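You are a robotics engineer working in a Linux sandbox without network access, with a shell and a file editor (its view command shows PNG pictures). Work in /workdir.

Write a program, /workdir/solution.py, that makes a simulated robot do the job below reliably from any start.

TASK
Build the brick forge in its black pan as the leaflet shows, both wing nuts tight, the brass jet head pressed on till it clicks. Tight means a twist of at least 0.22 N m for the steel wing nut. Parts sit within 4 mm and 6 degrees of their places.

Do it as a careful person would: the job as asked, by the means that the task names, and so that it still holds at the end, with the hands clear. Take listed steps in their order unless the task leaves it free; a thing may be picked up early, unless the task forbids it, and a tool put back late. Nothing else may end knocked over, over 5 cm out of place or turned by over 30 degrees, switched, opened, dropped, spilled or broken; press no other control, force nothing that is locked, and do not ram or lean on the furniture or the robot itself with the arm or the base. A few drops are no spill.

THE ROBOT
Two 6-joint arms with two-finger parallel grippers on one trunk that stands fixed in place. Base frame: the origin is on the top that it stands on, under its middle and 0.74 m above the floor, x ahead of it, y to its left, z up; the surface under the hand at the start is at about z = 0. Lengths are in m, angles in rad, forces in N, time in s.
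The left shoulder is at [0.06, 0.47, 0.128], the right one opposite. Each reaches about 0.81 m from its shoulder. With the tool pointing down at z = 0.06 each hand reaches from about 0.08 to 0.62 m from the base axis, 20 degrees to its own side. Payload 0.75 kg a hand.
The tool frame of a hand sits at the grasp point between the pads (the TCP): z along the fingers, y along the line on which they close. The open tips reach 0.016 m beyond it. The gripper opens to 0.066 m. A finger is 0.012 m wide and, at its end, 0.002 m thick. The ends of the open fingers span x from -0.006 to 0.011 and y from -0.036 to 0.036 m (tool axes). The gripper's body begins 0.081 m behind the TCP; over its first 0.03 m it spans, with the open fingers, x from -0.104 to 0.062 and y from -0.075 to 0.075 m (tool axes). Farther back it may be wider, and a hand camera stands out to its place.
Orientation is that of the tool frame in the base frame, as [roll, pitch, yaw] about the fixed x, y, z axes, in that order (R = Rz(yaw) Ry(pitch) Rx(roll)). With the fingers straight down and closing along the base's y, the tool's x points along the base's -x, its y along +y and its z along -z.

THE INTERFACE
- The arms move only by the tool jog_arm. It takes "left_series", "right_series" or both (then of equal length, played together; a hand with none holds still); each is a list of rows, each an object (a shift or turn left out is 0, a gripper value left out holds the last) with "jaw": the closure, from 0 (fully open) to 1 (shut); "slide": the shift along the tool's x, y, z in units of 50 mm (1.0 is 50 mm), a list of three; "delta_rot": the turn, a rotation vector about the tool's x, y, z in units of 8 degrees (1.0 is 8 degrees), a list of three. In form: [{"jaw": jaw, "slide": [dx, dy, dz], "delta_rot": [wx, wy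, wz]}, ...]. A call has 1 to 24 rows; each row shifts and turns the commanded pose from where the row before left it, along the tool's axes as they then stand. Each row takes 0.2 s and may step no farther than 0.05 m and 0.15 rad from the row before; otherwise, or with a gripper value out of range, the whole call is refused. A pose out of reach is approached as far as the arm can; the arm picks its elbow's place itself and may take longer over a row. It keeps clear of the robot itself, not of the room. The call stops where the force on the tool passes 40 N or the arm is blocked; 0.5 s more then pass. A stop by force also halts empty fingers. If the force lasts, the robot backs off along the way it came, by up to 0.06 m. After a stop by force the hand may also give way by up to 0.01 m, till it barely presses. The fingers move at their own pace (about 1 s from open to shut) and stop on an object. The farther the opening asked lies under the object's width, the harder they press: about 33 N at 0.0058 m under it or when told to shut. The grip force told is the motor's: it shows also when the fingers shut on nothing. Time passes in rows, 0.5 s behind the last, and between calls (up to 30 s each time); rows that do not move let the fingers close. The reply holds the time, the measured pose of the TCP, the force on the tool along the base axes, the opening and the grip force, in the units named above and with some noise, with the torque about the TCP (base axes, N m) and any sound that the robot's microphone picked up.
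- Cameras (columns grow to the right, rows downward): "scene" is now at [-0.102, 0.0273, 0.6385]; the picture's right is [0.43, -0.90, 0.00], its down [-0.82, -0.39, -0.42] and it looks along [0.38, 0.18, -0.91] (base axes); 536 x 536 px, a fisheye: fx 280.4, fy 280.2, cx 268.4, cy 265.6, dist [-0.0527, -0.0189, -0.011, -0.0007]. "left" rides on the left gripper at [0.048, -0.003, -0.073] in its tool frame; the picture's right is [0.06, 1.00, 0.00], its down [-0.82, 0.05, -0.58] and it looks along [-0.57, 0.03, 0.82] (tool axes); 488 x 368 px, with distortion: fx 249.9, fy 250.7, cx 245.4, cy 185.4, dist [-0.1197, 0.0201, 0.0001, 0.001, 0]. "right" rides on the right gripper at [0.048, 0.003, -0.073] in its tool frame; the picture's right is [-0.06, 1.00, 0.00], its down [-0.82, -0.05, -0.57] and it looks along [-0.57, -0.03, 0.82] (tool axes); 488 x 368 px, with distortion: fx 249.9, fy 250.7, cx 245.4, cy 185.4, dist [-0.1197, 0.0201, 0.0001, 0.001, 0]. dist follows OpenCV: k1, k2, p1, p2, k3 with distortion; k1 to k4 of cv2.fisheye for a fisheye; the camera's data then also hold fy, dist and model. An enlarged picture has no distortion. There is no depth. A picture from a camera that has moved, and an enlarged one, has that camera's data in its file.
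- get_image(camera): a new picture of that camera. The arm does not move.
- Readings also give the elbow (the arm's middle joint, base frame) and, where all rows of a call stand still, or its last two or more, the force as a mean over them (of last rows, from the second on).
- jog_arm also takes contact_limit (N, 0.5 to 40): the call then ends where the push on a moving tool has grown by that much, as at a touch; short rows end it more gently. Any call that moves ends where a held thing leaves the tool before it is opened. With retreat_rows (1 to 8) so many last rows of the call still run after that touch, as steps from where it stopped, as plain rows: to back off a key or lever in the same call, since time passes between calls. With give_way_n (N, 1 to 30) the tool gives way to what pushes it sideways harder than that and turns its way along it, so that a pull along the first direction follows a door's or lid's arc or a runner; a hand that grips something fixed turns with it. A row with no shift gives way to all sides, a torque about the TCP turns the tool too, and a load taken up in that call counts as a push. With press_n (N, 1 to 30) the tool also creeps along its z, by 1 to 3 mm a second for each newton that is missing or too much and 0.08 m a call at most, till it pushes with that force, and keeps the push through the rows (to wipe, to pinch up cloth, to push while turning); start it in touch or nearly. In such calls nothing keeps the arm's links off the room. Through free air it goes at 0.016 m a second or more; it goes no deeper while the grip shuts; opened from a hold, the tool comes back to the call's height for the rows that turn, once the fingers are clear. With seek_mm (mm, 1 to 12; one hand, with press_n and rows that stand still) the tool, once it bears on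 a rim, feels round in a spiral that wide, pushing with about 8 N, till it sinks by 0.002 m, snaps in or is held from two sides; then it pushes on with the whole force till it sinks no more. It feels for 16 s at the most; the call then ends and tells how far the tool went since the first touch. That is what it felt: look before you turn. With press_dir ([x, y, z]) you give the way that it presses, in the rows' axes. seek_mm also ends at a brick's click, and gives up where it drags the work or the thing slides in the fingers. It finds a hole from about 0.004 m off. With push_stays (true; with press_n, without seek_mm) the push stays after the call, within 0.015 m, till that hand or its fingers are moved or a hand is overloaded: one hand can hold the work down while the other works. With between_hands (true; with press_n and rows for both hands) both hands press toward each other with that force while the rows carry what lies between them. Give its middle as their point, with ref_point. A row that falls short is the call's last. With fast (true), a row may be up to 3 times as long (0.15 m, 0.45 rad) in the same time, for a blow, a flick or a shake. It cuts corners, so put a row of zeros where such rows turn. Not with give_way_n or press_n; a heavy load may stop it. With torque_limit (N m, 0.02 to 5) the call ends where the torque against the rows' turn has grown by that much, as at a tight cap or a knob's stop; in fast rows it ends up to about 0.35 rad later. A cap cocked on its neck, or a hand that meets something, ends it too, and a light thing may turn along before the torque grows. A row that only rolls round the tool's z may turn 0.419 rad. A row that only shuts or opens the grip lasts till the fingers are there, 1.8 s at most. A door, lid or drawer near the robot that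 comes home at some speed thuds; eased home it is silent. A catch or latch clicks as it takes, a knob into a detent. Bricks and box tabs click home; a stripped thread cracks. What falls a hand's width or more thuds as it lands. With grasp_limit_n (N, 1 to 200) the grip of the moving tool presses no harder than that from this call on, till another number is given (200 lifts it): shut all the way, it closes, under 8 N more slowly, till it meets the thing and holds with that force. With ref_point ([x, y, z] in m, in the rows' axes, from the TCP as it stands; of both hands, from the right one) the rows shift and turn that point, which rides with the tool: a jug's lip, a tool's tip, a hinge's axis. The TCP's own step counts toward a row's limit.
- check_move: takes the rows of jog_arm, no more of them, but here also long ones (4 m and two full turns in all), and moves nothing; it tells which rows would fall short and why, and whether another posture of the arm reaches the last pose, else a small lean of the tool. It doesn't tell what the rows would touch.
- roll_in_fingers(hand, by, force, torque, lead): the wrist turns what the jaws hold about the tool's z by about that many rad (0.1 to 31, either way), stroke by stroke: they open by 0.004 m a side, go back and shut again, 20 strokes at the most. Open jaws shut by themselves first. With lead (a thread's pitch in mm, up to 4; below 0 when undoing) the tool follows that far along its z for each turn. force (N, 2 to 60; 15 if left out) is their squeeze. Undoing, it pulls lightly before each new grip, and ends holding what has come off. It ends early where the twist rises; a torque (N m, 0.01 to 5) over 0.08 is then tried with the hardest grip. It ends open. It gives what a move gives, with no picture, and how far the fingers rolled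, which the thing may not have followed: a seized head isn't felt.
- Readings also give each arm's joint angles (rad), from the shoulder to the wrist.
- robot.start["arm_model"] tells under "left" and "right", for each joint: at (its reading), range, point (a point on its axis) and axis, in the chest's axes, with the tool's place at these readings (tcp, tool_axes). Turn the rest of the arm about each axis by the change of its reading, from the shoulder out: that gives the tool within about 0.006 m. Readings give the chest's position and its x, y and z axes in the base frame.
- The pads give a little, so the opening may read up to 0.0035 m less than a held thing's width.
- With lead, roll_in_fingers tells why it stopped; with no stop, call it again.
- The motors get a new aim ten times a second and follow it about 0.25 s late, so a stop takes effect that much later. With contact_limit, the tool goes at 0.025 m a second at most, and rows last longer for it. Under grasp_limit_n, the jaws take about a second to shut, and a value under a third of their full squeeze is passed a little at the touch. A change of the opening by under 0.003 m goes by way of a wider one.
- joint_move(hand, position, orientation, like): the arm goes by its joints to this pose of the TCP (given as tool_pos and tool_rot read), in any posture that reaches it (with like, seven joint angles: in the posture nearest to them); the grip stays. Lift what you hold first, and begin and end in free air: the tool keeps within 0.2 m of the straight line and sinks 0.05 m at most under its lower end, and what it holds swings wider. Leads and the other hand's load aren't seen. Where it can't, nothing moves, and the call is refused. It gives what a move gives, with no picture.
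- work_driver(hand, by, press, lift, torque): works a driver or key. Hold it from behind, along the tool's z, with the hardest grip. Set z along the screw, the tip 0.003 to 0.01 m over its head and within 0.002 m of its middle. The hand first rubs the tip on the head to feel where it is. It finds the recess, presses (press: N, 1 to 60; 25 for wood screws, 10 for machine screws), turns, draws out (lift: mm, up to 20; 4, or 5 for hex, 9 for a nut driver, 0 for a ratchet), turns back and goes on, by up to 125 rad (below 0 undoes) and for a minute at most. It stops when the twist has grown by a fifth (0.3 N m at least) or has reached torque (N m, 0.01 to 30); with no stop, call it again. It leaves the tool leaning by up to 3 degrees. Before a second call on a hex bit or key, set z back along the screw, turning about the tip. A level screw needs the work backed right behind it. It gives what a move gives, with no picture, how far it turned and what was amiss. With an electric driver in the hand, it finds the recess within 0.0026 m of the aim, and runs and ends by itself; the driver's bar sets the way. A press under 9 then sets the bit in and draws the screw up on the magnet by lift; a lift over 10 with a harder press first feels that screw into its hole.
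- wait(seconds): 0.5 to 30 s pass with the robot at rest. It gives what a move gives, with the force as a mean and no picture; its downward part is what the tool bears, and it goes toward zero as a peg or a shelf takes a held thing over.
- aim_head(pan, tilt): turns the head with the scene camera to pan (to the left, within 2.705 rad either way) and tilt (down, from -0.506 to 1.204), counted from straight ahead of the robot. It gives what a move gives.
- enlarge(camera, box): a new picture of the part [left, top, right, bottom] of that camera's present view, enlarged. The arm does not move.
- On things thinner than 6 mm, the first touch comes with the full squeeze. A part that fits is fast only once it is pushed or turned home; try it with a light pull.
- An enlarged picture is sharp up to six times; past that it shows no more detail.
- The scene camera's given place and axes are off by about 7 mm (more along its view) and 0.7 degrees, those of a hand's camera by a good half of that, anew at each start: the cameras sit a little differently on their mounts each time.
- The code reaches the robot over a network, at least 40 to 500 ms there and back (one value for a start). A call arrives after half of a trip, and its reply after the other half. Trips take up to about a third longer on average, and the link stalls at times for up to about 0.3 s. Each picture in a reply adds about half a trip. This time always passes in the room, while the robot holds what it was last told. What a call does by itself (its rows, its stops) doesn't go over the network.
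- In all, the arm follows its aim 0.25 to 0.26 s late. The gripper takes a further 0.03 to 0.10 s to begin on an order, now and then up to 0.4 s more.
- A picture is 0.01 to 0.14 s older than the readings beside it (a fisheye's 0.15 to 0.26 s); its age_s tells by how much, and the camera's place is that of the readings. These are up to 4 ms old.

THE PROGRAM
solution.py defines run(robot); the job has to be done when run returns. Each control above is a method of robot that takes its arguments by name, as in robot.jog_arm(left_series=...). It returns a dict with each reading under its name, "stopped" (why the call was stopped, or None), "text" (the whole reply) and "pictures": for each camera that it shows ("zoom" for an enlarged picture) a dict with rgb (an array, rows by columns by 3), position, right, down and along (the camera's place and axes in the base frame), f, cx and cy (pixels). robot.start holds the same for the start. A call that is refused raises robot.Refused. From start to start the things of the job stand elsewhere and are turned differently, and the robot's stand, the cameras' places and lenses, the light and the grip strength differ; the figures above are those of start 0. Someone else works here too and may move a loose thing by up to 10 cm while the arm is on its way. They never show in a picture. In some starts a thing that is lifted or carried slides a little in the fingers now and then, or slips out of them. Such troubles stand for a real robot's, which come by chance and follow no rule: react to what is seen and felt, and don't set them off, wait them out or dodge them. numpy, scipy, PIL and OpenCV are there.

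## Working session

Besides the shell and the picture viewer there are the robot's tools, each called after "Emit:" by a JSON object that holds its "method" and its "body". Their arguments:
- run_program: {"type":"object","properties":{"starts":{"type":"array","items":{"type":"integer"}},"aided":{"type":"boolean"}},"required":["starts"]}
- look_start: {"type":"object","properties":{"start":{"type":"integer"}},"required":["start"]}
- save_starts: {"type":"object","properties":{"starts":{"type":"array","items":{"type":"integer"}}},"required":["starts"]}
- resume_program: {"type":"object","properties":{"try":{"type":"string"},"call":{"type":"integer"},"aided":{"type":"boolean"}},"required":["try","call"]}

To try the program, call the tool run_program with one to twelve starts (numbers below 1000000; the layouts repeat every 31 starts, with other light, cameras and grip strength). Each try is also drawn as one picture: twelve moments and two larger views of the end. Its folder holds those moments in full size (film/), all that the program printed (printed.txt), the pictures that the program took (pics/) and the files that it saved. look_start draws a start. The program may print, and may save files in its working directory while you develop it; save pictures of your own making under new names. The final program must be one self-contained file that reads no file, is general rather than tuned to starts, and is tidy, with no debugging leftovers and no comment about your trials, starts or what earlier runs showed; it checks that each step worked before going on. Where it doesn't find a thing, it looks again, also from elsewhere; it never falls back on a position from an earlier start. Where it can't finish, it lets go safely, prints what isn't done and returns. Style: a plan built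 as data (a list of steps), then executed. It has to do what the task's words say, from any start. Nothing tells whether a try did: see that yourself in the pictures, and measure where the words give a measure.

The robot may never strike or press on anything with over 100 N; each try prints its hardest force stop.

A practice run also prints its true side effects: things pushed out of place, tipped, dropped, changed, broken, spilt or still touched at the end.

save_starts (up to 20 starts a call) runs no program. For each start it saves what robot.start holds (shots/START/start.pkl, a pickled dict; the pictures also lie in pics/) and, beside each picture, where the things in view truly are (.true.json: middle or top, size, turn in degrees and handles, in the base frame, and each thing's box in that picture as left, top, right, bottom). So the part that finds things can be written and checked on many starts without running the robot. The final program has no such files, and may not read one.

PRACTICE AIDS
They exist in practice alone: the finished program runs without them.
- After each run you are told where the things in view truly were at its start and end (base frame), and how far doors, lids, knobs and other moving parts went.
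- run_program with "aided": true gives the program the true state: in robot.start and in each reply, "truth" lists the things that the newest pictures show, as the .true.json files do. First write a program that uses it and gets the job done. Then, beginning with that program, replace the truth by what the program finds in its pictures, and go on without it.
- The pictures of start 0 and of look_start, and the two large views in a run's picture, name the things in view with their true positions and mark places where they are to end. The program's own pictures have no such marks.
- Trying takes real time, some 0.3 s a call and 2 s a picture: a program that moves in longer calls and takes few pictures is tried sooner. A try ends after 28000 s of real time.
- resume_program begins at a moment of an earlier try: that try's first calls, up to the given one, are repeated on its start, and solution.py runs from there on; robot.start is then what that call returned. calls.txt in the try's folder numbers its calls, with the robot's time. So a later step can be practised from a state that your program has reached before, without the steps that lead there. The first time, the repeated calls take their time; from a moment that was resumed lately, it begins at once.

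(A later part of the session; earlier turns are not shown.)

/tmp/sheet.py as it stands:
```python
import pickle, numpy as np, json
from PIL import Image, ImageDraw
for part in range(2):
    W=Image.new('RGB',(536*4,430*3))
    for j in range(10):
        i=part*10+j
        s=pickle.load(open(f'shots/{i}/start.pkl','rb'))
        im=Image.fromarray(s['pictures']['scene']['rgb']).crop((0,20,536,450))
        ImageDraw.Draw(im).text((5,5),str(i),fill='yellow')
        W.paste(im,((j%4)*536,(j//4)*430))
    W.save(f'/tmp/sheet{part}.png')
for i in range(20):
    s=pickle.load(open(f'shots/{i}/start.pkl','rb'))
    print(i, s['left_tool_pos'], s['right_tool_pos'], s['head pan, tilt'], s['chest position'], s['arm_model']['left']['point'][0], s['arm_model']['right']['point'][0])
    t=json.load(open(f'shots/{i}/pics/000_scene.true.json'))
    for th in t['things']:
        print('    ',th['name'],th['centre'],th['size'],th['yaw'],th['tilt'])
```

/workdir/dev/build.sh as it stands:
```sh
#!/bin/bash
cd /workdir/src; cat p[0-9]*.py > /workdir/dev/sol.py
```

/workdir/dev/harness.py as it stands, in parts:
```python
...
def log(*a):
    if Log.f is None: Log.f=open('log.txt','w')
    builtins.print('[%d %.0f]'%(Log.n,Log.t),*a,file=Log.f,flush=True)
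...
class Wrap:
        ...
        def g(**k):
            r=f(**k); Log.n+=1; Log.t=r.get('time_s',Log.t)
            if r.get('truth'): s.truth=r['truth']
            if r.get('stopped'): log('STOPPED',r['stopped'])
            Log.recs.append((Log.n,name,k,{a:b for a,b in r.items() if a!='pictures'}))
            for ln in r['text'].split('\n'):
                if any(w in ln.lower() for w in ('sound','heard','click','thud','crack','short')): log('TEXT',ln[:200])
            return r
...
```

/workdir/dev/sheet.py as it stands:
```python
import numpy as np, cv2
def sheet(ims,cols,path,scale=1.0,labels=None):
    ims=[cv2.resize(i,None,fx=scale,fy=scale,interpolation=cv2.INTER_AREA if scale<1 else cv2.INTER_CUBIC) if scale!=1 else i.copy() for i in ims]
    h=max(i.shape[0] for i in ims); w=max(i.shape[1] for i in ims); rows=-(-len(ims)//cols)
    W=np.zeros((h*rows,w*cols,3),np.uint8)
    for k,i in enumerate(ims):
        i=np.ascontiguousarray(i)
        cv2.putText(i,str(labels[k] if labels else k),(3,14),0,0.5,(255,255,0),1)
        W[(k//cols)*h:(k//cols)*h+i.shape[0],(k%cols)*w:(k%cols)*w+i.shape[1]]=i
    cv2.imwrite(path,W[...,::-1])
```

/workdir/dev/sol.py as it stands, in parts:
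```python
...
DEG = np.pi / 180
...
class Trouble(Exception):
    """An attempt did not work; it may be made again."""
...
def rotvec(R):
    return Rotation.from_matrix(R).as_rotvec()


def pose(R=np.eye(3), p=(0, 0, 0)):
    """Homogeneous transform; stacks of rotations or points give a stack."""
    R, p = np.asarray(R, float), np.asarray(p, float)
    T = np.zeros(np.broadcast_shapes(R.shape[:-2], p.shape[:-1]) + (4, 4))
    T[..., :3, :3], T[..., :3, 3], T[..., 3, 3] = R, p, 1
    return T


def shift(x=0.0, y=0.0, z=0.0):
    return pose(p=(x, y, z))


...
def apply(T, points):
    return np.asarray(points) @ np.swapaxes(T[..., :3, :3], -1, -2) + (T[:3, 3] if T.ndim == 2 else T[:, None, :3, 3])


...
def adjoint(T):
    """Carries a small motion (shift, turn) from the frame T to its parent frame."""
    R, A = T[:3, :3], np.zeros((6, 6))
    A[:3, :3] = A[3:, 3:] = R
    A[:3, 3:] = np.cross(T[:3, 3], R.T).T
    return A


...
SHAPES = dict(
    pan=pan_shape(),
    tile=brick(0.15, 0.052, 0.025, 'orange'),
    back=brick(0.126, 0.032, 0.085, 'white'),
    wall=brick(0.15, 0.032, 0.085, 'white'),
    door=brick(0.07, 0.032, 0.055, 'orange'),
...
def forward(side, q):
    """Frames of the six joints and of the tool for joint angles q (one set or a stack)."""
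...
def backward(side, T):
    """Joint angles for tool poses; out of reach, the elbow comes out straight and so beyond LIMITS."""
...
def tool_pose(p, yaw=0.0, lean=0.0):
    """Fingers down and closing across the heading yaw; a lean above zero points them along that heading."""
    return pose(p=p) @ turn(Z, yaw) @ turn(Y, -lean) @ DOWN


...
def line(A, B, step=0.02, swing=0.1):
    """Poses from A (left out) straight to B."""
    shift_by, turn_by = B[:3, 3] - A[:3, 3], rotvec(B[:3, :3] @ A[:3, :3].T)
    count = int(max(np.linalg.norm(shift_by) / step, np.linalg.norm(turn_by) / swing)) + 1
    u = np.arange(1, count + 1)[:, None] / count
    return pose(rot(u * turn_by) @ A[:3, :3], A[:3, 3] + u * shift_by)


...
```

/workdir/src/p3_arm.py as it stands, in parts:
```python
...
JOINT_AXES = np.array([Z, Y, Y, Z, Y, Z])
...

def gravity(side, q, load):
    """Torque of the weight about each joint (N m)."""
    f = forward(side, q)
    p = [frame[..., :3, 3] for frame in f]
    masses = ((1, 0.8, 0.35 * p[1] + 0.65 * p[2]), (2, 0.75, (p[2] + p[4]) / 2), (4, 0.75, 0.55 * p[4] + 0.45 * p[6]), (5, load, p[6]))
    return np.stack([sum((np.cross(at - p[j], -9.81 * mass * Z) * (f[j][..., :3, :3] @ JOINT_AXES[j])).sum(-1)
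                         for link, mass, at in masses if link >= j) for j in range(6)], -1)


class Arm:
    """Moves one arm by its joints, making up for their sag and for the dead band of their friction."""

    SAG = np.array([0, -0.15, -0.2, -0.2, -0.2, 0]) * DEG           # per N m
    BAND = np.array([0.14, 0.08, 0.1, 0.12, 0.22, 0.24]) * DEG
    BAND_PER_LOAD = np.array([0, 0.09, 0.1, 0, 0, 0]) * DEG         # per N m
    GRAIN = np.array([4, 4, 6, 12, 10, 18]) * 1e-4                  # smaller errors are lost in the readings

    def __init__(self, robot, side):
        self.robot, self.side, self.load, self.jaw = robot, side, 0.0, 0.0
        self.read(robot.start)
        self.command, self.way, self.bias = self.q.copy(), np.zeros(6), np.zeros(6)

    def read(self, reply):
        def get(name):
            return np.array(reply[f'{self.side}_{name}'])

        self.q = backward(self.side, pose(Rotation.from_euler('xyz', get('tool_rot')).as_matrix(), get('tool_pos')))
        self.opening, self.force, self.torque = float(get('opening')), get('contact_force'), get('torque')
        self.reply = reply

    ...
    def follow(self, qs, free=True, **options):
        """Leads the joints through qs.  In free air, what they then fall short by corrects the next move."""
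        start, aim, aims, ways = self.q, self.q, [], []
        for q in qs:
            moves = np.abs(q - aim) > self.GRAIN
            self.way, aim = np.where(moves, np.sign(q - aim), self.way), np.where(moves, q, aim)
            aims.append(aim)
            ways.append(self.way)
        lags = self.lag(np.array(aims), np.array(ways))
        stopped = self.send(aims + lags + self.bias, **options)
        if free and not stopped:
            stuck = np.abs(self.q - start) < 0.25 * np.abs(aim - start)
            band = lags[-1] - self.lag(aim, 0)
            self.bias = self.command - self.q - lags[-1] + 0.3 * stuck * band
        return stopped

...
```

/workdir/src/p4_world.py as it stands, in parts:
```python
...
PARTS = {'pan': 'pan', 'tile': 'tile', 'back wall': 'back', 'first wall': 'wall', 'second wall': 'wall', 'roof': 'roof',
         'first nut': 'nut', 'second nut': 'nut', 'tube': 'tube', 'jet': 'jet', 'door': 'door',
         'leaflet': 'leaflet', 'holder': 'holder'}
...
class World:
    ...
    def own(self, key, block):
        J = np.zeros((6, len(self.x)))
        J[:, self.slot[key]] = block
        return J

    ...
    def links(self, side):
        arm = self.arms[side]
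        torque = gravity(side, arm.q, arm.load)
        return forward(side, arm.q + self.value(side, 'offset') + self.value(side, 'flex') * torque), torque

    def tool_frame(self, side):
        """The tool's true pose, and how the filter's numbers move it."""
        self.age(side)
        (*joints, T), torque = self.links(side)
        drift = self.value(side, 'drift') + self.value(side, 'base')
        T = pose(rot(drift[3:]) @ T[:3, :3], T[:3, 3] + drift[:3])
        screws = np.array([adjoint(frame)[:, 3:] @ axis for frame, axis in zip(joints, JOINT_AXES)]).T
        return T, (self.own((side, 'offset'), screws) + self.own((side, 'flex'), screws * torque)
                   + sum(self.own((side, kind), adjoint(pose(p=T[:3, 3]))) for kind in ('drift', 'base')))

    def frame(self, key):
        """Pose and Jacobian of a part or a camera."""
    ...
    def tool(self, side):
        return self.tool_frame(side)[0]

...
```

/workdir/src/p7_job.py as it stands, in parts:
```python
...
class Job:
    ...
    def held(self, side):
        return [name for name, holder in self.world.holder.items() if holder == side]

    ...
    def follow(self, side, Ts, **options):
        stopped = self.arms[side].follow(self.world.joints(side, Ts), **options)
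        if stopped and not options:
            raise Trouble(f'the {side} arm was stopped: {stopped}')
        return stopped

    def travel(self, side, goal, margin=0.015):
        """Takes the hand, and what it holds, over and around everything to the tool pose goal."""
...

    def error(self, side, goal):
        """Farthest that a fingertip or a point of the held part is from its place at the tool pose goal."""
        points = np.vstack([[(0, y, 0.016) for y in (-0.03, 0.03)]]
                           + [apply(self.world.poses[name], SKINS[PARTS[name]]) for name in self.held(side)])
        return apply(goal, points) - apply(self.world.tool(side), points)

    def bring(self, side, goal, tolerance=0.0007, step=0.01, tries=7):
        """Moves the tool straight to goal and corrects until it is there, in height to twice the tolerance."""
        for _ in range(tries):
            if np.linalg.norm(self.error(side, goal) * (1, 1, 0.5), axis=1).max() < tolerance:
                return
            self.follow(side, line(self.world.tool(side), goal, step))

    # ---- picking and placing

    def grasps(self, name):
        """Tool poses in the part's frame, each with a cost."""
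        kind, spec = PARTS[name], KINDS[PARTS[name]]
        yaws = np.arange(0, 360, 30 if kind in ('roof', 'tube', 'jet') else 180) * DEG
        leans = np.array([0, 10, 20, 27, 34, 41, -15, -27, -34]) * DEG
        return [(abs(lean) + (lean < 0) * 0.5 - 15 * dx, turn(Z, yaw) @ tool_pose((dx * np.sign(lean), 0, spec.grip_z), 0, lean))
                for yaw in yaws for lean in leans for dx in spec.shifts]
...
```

```bash
cd /workdir/dev; cat > t6.py <<'E'
from dv import *
recs,_=pickle.load(open('../runs/010_start0/recs.pkl','rb')); out=pickle.load(open('../runs/010_start0/out.pkl','rb'))
q0=backward('left',tool_pose((.37,.03,.2),0,25*DEG)); W=np.array([.6,1.6,1.2,.8,1,1]); D=[]
for i,((t,a,rows,_,_),rec) in enumerate(zip(out,recs[1:])):
    r=rec[3]; q=np.array(r['left_joint angles'])[[0,1,3,4,5,6]]*[-1,1,1,-1,1,-1]; q=np.round(q/DEG,1)*DEG
    T=pose(Rotation.from_euler('xyz',r['left_tool_rot']).as_matrix(),r['left_tool_pos']); F=forward('left',q)[-1]
    D.append(np.r_[(T[:3,3]-F[:3,3])*1e3,rotvec(T[:3,:3]@F[:3,:3].T)/DEG])
    if t=='wait': a=-1
    if 5<i<32 or i>53: print(t[0],'%5.2f'%a,rows,' '.join('%5.2f'%v for v in (q-q0)/DEG),'|',' '.join('%5.2f'%v for v in a*W-(q-q0)/DEG),'|',r['left_tool_pos'] if i<32 or t=='wait' else '',r['left_tool_rot'] if t=='wait' else '')
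print(np.mean(D,0),np.std(D,0))
print('right at rest',np.std([r[3]['right_tool_pos'] for r in recs],0)*1e3,np.std([np.abs(r[3]['right_tool_rot']) for r in recs],0)/DEG,np.std([r[3]['right_joint angles'] for r in recs],0)/DEG)
E
python3 t6.py
```

```text
s  0.75 1  0.47  1.53  1.20  0.28  0.53  0.60 | -0.02 -0.33 -0.30  0.32  0.22  0.15 | [0.3723, 0.0365, 0.179] 
s  0.88 1  0.47  1.63  1.30  0.48  0.53  0.70 |  0.06 -0.23 -0.25  0.22  0.34  0.18 | [0.3728, 0.037, 0.1784] 
s  1.00 1  0.47  2.13  1.40  0.68  0.93  0.90 |  0.13 -0.53 -0.20  0.12  0.07  0.10 | [0.3728, 0.0382, 0.1733] 
s  1.12 1  0.77  2.23  1.40  0.58  1.03  1.50 | -0.09 -0.43 -0.05  0.32  0.09 -0.37 | [0.3745, 0.0404, 0.1717] 
s  1.25 1  0.77  2.33  1.60  0.78  1.13  1.50 | -0.02 -0.33 -0.10  0.22  0.12 -0.25 | [0.3747, 0.041, 0.1699] 
s  1.38 1  0.77  2.63  1.80  0.98  1.23  1.30 |  0.06 -0.43 -0.15  0.12  0.14  0.08 | [0.375, 0.0425, 0.1665] 
s  1.50 1  0.77  2.73  1.90  1.08  1.23  1.50 |  0.13 -0.33 -0.10  0.12  0.27  0.00 | [0.3754, 0.043, 0.1652] 
s  1.38 1  0.77  2.83  2.00  0.98  1.43  1.70 |  0.06 -0.63 -0.35  0.12 -0.06 -0.32 | [0.3748, 0.0434, 0.1637] 
s  1.25 1  0.77  2.93  1.80  0.88  1.63  1.30 | -0.02 -0.93 -0.30  0.12 -0.38 -0.05 | [0.3746, 0.0435, 0.1639] 
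s  1.12 1  0.77  2.93  1.70  0.78  1.43  1.20 | -0.09 -1.13 -0.35  0.12 -0.31 -0.07 | [0.3749, 0.0426, 0.1643] 
s  1.00 1  0.77  2.93  1.60  0.68  1.43  1.20 | -0.17 -1.33 -0.40  0.12 -0.43 -0.20 | [0.3747, 0.0422, 0.1648] 
s  0.88 1  0.77  2.93  1.40  0.58  1.23  1.00 | -0.24 -1.53 -0.35  0.12 -0.36 -0.12 | [0.3751, 0.0407, 0.1659] 
s  0.75 1  0.77  2.83  1.40  0.38  0.93  1.10 | -0.32 -1.63 -0.50  0.22 -0.18 -0.35 | [0.3751, 0.0397, 0.1659] 
s  0.62 1  0.67  2.83  1.30  0.28  0.93  0.70 | -0.29 -1.83 -0.55  0.22 -0.31 -0.07 | [0.3735, 0.038, 0.1668] 
s  0.50 1  0.57  2.83  1.20  0.08  0.73  0.80 | -0.27 -2.03 -0.60  0.32 -0.23 -0.30 | [0.3734, 0.0369, 0.1675] 
s  0.38 1  0.47  2.83  1.00  0.08  0.63  0.60 | -0.24 -2.23 -0.55  0.22 -0.26 -0.22 | [0.3724, 0.0352, 0.1684] 
s  0.25 1  0.47  2.43  0.90 -0.12  0.53  0.40 | -0.32 -2.03 -0.60  0.32 -0.28 -0.15 | [0.3718, 0.0346, 0.1719] 
s  0.12 1  0.27  2.33  0.80 -0.02  0.33  0.30 | -0.19 -2.13 -0.65  0.12 -0.21 -0.17 | [0.3711, 0.0328, 0.1735] 
s  0.00 1  0.17  2.03  0.70 -0.12  0.23 -0.00 | -0.17 -2.03 -0.70  0.12 -0.23  0.00 | [0.3704, 0.0314, 0.177] 
s -0.12 1  0.17  1.63  0.70 -0.32 -0.27  0.10 | -0.24 -1.83 -0.85  0.22  0.14 -0.22 | [0.3703, 0.0298, 0.1813] 
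s -0.25 1  0.17  1.63  0.40 -0.52 -0.27  0.10 | -0.32 -2.03 -0.70  0.32  0.02 -0.35 | [0.3701, 0.0289, 0.1826] 
s -0.38 1  0.07  1.63 -0.10 -0.62 -0.27  0.10 | -0.29 -2.23 -0.35  0.32 -0.11 -0.47 | [0.3701, 0.0277, 0.1855] 
s -0.50 1 -0.03  1.53 -0.50 -0.72 -0.17 -0.20 | -0.27 -2.33 -0.10  0.32 -0.33 -0.30 | [0.3694, 0.0259, 0.1883] 
s -0.62 1 -0.23  1.33 -0.50 -0.72 -0.27 -0.40 | -0.14 -2.33 -0.25  0.22 -0.36 -0.22 | [0.3682, 0.0245, 0.1904] 
s -0.75 1 -0.23  1.03 -0.70 -0.82 -0.47 -0.70 | -0.22 -2.23 -0.20  0.22 -0.28 -0.05 | [0.3683, 0.0235, 0.1944] 
s -0.88 1 -0.23  0.63 -0.70 -0.92 -0.77 -0.70 | -0.29 -2.03 -0.35  0.22 -0.11 -0.17 | [0.3674, 0.0227, 0.198] 
r -2.00 1 -1.03 -0.77 -2.00 -1.52 -1.67 -1.60 | -0.17 -2.43 -0.40 -0.08 -0.33 -0.40 |  
r -1.00 1 -0.63 -0.77 -1.80 -1.42 -0.97 -0.80 |  0.03 -0.83  0.60  0.62 -0.03 -0.20 |  
r  0.00 1 -0.03  0.43  0.00 -0.42 -0.17  0.10 |  0.03 -0.43 -0.00  0.42  0.17 -0.10 |  
r  1.00 1  0.47  2.13  1.10  0.48  0.73  0.90 |  0.13 -0.53  0.10  0.32  0.27  0.10 |  
r  2.00 1  1.07  3.63  2.40  1.28  1.73  2.00 |  0.13 -0.43 -0.00  0.32  0.27  0.00 |  
r  1.00 1  0.77  3.83  1.40  0.58  1.43  1.60 | -0.17 -2.23 -0.20  0.22 -0.43 -0.60 |  
r  0.00 1  0.17  2.23  0.60 -0.12  0.33  0.30 | -0.17 -2.23 -0.60  0.12 -0.33 -0.30 |  
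r -1.00 1 -0.43  0.63 -0.40 -0.72 -0.67 -1.00 | -0.17 -2.23 -0.80 -0.08 -0.33  0.00 |  
r -2.00 2 -1.13 -0.97 -1.80 -1.52 -1.77 -1.90 | -0.07 -2.23 -0.60 -0.08 -0.23 -0.10 |  
r -1.00 2 -0.83 -1.07 -0.80 -0.92 -1.57 -1.20 |  0.23 -0.53 -0.40  0.12  0.57  0.20 |  
r  0.00 2 -0.23  0.33  0.10 -0.22 -0.37 -0.40 |  0.23 -0.33 -0.10  0.22  0.37  0.40 |  
r  1.00 2  0.37  2.23  0.90  0.58  1.13  0.90 |  0.23 -0.63  0.30  0.22 -0.13  0.10 |  
r  2.00 2  1.27  3.53  2.50  1.08  1.63  1.90 | -0.07 -0.33 -0.10  0.52  0.37  0.10 |  
r  1.00 2  0.87  3.53  2.40  0.58  1.03  1.30 | -0.27 -1.93 -1.20  0.22 -0.03 -0.30 |  
r  0.00 2  0.17  2.03  1.10 -0.22  0.13  0.30 | -0.17 -2.03 -1.10  0.22 -0.13 -0.30 |  
r -1.00 2 -0.43  0.43  0.00 -0.92 -0.97 -0.60 | -0.17 -2.03 -1.20  0.12 -0.03 -0.40 |  
r -2.00 4 -1.03 -0.97 -1.70 -1.72 -1.77 -2.00 | -0.17 -2.23 -0.70  0.12 -0.23  0.00 |  
r -1.00 4 -0.63 -1.07 -1.10 -1.42 -1.17 -1.10 |  0.03 -0.53 -0.10  0.62  0.17  0.10 |  
r  0.00 4 -0.03  0.43  0.30 -0.32 -0.17 -0.10 |  0.03 -0.43 -0.30  0.32  0.17  0.10 |  
r  1.00 4  0.37  1.83  1.90  0.58  0.73  0.70 |  0.23 -0.23 -0.70  0.22  0.27  0.30 |  
r  2.00 4  1.17  3.53  2.40  1.08  1.73  2.20 |  0.03 -0.33 -0.00  0.52  0.27 -0.20 |  
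r  1.00 4  0.67  3.53  1.90  0.78  1.33  1.00 | -0.07 -1.93 -0.70  0.02 -0.33  0.00 |  
r  0.00 4  0.37  2.33  0.60 -0.32  0.43  0.30 | -0.37 -2.33 -0.60  0.32 -0.43 -0.30 |  
r -1.00 4 -0.43  0.73 -0.60 -0.62 -0.67 -1.00 | -0.17 -2.33 -0.60 -0.18 -0.33  0.00 |  
r -2.00 8 -1.03 -1.27 -1.50 -1.52 -2.17 -1.80 | -0.17 -1.93 -0.90 -0.08  0.17 -0.20 |  
r -1.00 8 -0.73 -1.07 -1.00 -1.12 -1.27 -1.10 |  0.13 -0.53 -0.20  0.32  0.27  0.10 |  
r  0.00 8 -0.03  0.43  0.10 -0.42 -0.27 -0.10 |  0.03 -0.43 -0.10  0.42  0.27  0.10 |  
r  1.00 8  0.57  1.93  1.50  0.38  0.63  1.10 |  0.03 -0.33 -0.30  0.42  0.37 -0.10 |  
r  2.00 8  1.17  3.43  2.90  1.38  1.53  1.90 |  0.03 -0.23 -0.50  0.22  0.47  0.10 |  
r  1.00 8  0.77  3.53  1.90  0.68  1.03  1.00 | -0.17 -1.93 -0.70  0.12 -0.03  0.00 |  
r  0.00 8  0.17  2.23  0.90 -0.02  0.23  0.10 | -0.17 -2.23 -0.90  0.02 -0.23 -0.10 |  
r -1.00 8 -0.43  0.63 -0.30 -0.72 -0.67 -1.10 | -0.17 -2.23 -0.90 -0.08 -0.33  0.10 |  
r -2.00 16 -0.93 -0.97 -1.90 -1.82 -1.77 -1.80 | -0.27 -2.23 -0.50  0.22 -0.23 -0.20 |  
r -1.00 16 -0.73 -0.97 -0.80 -1.02 -0.97 -1.00 |  0.13 -0.63 -0.40  0.22 -0.03  0.00 |  
r  0.00 16 -0.13  0.43  0.70 -0.22 -0.37  0.10 |  0.13 -0.43 -0.70  0.22  0.37 -0.10 |  
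r  1.00 16  0.57  2.13  1.40  0.58  0.93  1.00 |  0.03 -0.53 -0.20  0.22  0.07  0.00 |  
r  2.00 16  0.87  3.33  2.90  1.38  1.63  1.70 |  0.33 -0.13 -0.50  0.22  0.37  0.30 |  
r  1.00 16  0.77  3.53  1.90  0.58  1.23  1.30 | -0.17 -1.93 -0.70  0.22 -0.23 -0.30 |  
r  0.00 16  0.17  1.93  0.70 -0.02 -0.07  0.10 | -0.17 -1.93 -0.70  0.02  0.07 -0.10 |  
r -1.00 16 -0.33  0.53 -0.60 -1.02 -0.77 -0.90 | -0.27 -2.13 -0.60  0.22 -0.23 -0.10 |  
w -1.00 0 -0.33  0.43 -0.60 -1.02 -0.77 -0.90 | -0.27 -2.03 -0.60  0.22 -0.23 -0.10 | [0.3661, 0.0222, 0.1995] [-3.11, 0.429, -3.126]
w -1.00 0 -0.33  0.33 -0.70 -1.02 -0.87 -0.90 | -0.27 -1.93 -0.50  0.22 -0.13 -0.10 | [0.3664, 0.022, 0.2001] [-3.107, 0.43, -3.126]
w -1.00 0 -0.33  0.33 -0.70 -1.02 -0.87 -0.90 | -0.27 -1.93 -0.50  0.22 -0.13 -0.10 | [0.3661, 0.0222, 0.2009] [-3.105, 0.431, -3.124]
[-0.22  0.31  0.49 -0.01 -0.04  0.03] [0.26 0.23 0.32 0.06 0.05 0.05]
right at rest [0.09 0.08 0.09] [0.   0.06 0.  ] [0.05 0.02 0.   0.   0.05 0.   0.05]
```

```bash
cd /workdir/src; python3 - <<'E'
s=open('p3_arm.py').read()
s=s.replace("""def gravity(side""","""def screws(frames, about):
    \"\"\"Shift of the point about, and turn, for a unit turn of each joint (one column each).\"\"\"
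    axes = np.array([frame[:3, :3] @ axis for frame, axis in zip(frames, JOINT_AXES)])
    return np.vstack([np.cross(axes, about - np.array(frames)[:6, :3, 3]).T, axes.T])


def gravity(side""")
s=s.replace("""    SAG = np.array([0, -0.15, -0.2, -0.2, -0.2, 0]) * DEG           # per N m
    BAND = np.array([0.14, 0.08, 0.1, 0.12, 0.22, 0.24]) * DEG
    BAND_PER_LOAD = np.array([0, 0.09, 0.1, 0, 0, 0]) * DEG         # per N m
""","""    SAG = np.array([0, -0.15, -0.13, -0.5, -0.5, 0]) * DEG          # per N m
    BAND = np.array([0.15, 0.05, 0.05, 0.06, 0.17, 0.12]) * DEG
    BAND_PER_LOAD = np.array([0, 0.095, 0.07, 0, 0, 0]) * DEG       # per N m
""")
s=s.replace("""        self.q = backward(self.side, pose(Rotation.from_euler('xyz', get('tool_rot')).as_matrix(), get('tool_pos')))
""","""        q = get('joint angles')[[0, 1, 3, 4, 5, 6]] * self.SENSE[self.side]
        frames, told = forward(self.side, q), Rotation.from_euler('xyz', get('tool_rot')).as_matrix()
        miss = np.r_[get('tool_pos') - frames[-1][:3, 3], rotvec(told @ frames[-1][:3, :3].T)]
        J = screws(frames, get('tool_pos')) * self.TRUST[:, None]
        self.q = q + np.linalg.solve(J.T @ J + np.eye(6), J.T @ (self.TRUST * miss))
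""")
s=s.replace("""lost in the readings
""","""lost in the readings
    TRUST = np.array([8, 8, 8, 0.7, 0.7, 0.7])                      # in the tool's readings against the joints'
    SENSE = dict(left=np.array([-1, 1, 1, -1, 1, -1]), right=np.ones(6))
""")
old=s[s.index("        if free and not stopped:"):s.index("        return stopped\n\n    def grip")]
s=s.replace(old,"""        if free and not stopped:
            self.bias += (0.9 if np.abs(aim - start).max() > 0.15 else 0.55) * (aim - self.q)
""")
open('p3_arm.py','w').write(s)
s=open('p4_world.py').read()
s=s.replace("""        screws = np.array([adjoint(frame)[:, 3:] @ axis for frame, axis in zip(joints, JOINT_AXES)]).T
        return T, (self.own((side, 'offset'), screws) + self.own((side, 'flex'), screws * torque)""","""        S = screws(joints, 0 * Z)
        return T, (self.own((side, 'offset'), S) + self.own((side, 'flex'), S * torque)""")
open('p4_world.py','w').write(s)
s=open('p7_job.py').read()
old=s[s.index("    def error(self, side, goal):"):s.index("    # ---- picking and placing")]
s=s.replace(old,'''    def foot(self, side):
        """Points in the tool's frame that matter most when the hand goes down: the held part's foot, or the fingertips."""
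        for name in self.held(side):
            x, y, _ = SHAPES[PARTS[name]][0].half
            return apply(self.world.poses[name], [(a * x, b * y, 0) for a in (-0.8, 0.8) for b in (-0.8, 0.8)])
        return np.array([(x, y, 0.01) for x in (-0.02, 0.02) for y in (-0.02, 0.02)])

    def miss(self, side, goal):
        """How far the foot is from its place at the tool pose goal; height counts less."""
        foot = self.foot(side)
        return np.linalg.norm((apply(goal, foot) - apply(self.world.tool(side), foot)) * (1, 1, 0.3), axis=1).max()

    def nudge(self, side, goal, step=0.003, **options):
        """A short move of the foot toward goal with the least travel of the joints, sparing the sticky shoulder."""
        arm, T, frames = self.arms[side], self.world.tool(side), self.world.links(self.arms[side].side)[0]
        here, there = apply(T, self.foot(side)), apply(goal, self.foot(side))
        weights = np.r_[np.tile((0.5, 0.5, 0.3), 4), np.full(3, 0.06)]
        A = weights[:, None] * np.vstack([screws(frames, p)[:3] for p in here] + [screws(frames, 0 * Z)[3:]])
        b = weights * np.r_[(there - here).ravel(), rotvec(goal[:3, :3] @ T[:3, :3].T)]
        damping = np.full(6, 0.02 ** 2)
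        change = np.linalg.solve(A.T @ A + np.diag(damping), A.T @ b)
        if -0.3 * DEG < change[1] * arm.way[1] < 0:
            damping[1] = 1e3
            change = np.linalg.solve(A.T @ A + np.diag(damping), A.T @ b)
        rows = int(np.abs(there - here).max() / step) + 1
        return arm.follow(np.linspace(arm.q, arm.q + change, rows + 1)[1:], **options)

    def bring(self, side, goal, tolerance=0.0008, tries=8):
        """Moves the tool straight to goal and corrects it until the foot is there."""
        if np.abs(goal - self.world.tool(side)).max() > 0.012:
            self.follow(side, line(self.world.tool(side), goal, 0.01))
        for _ in range(tries):
            if self.miss(side, goal) < tolerance:
                return
            if self.nudge(side, goal):
                raise Trouble(f'the {side} arm met something')

''').replace("self.world.links(self.arms[side].side)","self.world.links(side)")
open('p7_job.py','w').write(s)
E
../dev/build.sh; cd ..; cat > solution.py <<'E'
import sys; sys.path.insert(0,'/workdir/dev')
from harness import *
@guarded
def run(robot):
    job=Job(robot); w=job.world; rng=np.random.default_rng(1); s='left'
    for T in (tool_pose((.37,.0,.12),0,25*DEG),tool_pose((.386,.089,.2),0,0),tool_pose((.25,.15,.12),-1,0)):
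        job.follow(s,line(w.tool(s),shift(z=.1)@tool_pose(T[:3,3]-(.05,-.05,0),-.5,25*DEG))); job.follow(s,line(w.tool(s),shift(z=.03)@T))
        for k in range(5):
            G=shift(*rng.normal(0,.004,2))@T; o=[]
            def e(g): d=(g[:3,3]-w.tool(s)[:3,3])*1e3; o.append('%.1f/%.0f'%(np.hypot(*d[:2]),d[2]))
            job.follow(s,line(w.tool(s),shift(z=.03)@G,.01)); job.follow(s,line(w.tool(s),shift(z=.012)@G,.01)); e(shift(z=.012)@G)
            for i in range(4): job.nudge(s,shift(z=.012)@G); e(shift(z=.012)@G)
            o.append('|')
            for z in (.008,.004,0): job.nudge(s,shift(z=z)@G); e(shift(z=z)@G)
            log(*o,(rotvec(G[:3,:3]@w.tool(s)[:3,:3].T)/DEG).round(1))
E
```

```text
(no output)
```

Emit:
{"method": "run_program", "body": {"starts": [0], "aided": true}}

```text
start 0: the program ran to its end; ended at 147 s after 141 calls; force stops 0; side effects: none; picture: runs/011_start0/film.png
truly, at the start (base frame, m): orange hearth tile middle [0.443, 0.178, 0.013], turned 71.0 degrees; back wall brick middle [0.579, 0.315, 0.043], turned -83.0 degrees; long wall brick middle [0.308, 0.299, 0.043], turned -101.0 degrees; long wall brick middle [0.291, 0.393, 0.043], turned -93.0 degrees; orange door brick middle [0.165, 0.109, 0.028], turned 103.0 degrees; forge roof middle [0.355, -0.26, 0.031], turned 173.0 degrees; burner tube middle [0.168, -0.312, 0.058], turned -127.0 degrees; steel wing nut middle [0.117, 0.005, 0.013], turned 21.0 degrees; steel wing nut middle [0.027, 0.262, 0.013], turned -72.0 degrees; brass jet head middle [0.233, -0.058, 0.027], turned -38.0 degrees; leaflet middle [0.601, -0.355, 0.133], turned -91.0 degrees
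truly, at the end (base frame, m): orange hearth tile middle [0.443, 0.178, 0.013], turned 71.0 degrees; back wall brick middle [0.579, 0.315, 0.043], turned -83.0 degrees; long wall brick middle [0.308, 0.299, 0.043], turned -101.0 degrees; long wall brick middle [0.291, 0.393, 0.043], turned -93.0 degrees; orange door brick middle [0.165, 0.109, 0.028], turned 103.0 degrees; forge roof middle [0.355, -0.26, 0.031], turned 173.0 degrees; burner tube middle [0.168, -0.312, 0.058], turned -127.0 degrees; steel wing nut middle [0.117, 0.005, 0.013], turned 21.0 degrees; steel wing nut middle [0.027, 0.262, 0.013], turned -72.0 degrees; brass jet head middle [0.233, -0.058, 0.027], turned -38.0 degrees; leaflet middle [0.601, -0.355, 0.133], turned -91.0 degrees
cpu 3 sim 147 calls 141
```

```bash
cd /workdir; cat runs/011_start0/log.txt
```

```text
[11 13] 1.8/-3 0.5/-0 0.5/0 0.7/2 0.4/-1 | 0.3/-1 1.7/1 0.2/-1 [ 0.  -0.1 -0.2]
[20 22] 1.0/-0 0.4/1 0.6/0 0.6/-0 0.6/-1 | 1.2/1 0.5/-0 0.5/-0 [-0.1 -0.1  0.1]
[29 31] 0.5/-3 0.4/-1 0.6/1 0.9/1 0.2/-1 | 1.7/-2 1.4/0 0.1/1 [-0.3 -0.2 -0.1]
[38 40] 0.1/-3 0.7/0 0.7/0 1.1/-0 0.4/-0 | 1.3/1 0.5/0 0.1/-0 [-0.1 -0.1 -0.2]
[47 49] 0.7/-4 0.7/-2 0.6/-1 0.5/-1 0.4/-0 | 0.5/-1 1.9/1 1.3/-1 [-0.3 -0.2 -0. ]
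[58 62] 0.6/2 0.6/-2 0.6/-1 0.7/-1 0.6/-1 | 1.2/-1 0.7/2 0.7/-0 [-0.2 -0.3  0.1]
[67 72] 1.0/1 1.0/1 0.4/-0 0.6/-0 0.4/-1 | 0.7/-2 0.7/-2 0.3/-1 [-0.3 -0.2 -0.1]
[76 80] 0.7/1 0.6/0 0.2/0 0.2/0 0.2/0 | 0.3/-0 0.2/-1 0.5/-0 [-0.1 -0.1 -0.2]
[85 89] 1.1/0 1.0/0 0.9/-0 0.4/-0 0.4/-0 | 1.5/1 0.3/-1 0.4/2 [-0.3 -0.3 -0.1]
[94 98] 0.9/1 0.5/1 0.4/-0 0.8/-0 0.9/-0 | 0.3/-4 0.3/2 0.6/-1 [-0.1 -0.1  0.2]
[105 111] 1.9/-3 1.9/-0 1.0/1 0.8/1 0.5/0 | 0.8/-1 0.6/-1 0.5/-1 [ 0.1  0.  -0. ]
[114 120] 0.7/-2 1.1/-0 1.1/2 0.6/1 0.5/1 | 1.2/-2 1.2/-1 1.4/-1 [ 0.  -0.1 -0. ]
[123 129] 0.3/-2 0.7/0 1.1/0 0.4/0 0.5/0 | 0.4/-0 0.4/1 0.2/-1 [-0.2 -0.1 -0.1]
[132 138] 1.8/-3 0.6/1 0.6/1 0.9/1 0.7/0 | 1.3/-3 1.2/-1 0.9/-1 [-0.1  0.2 -0.2]
[141 147] 1.0/-2 0.7/-1 1.4/0 0.6/0 0.8/0 | 1.1/-1 0.5/-1 0.4/0 [-0.1 -0.  -0.1]
```

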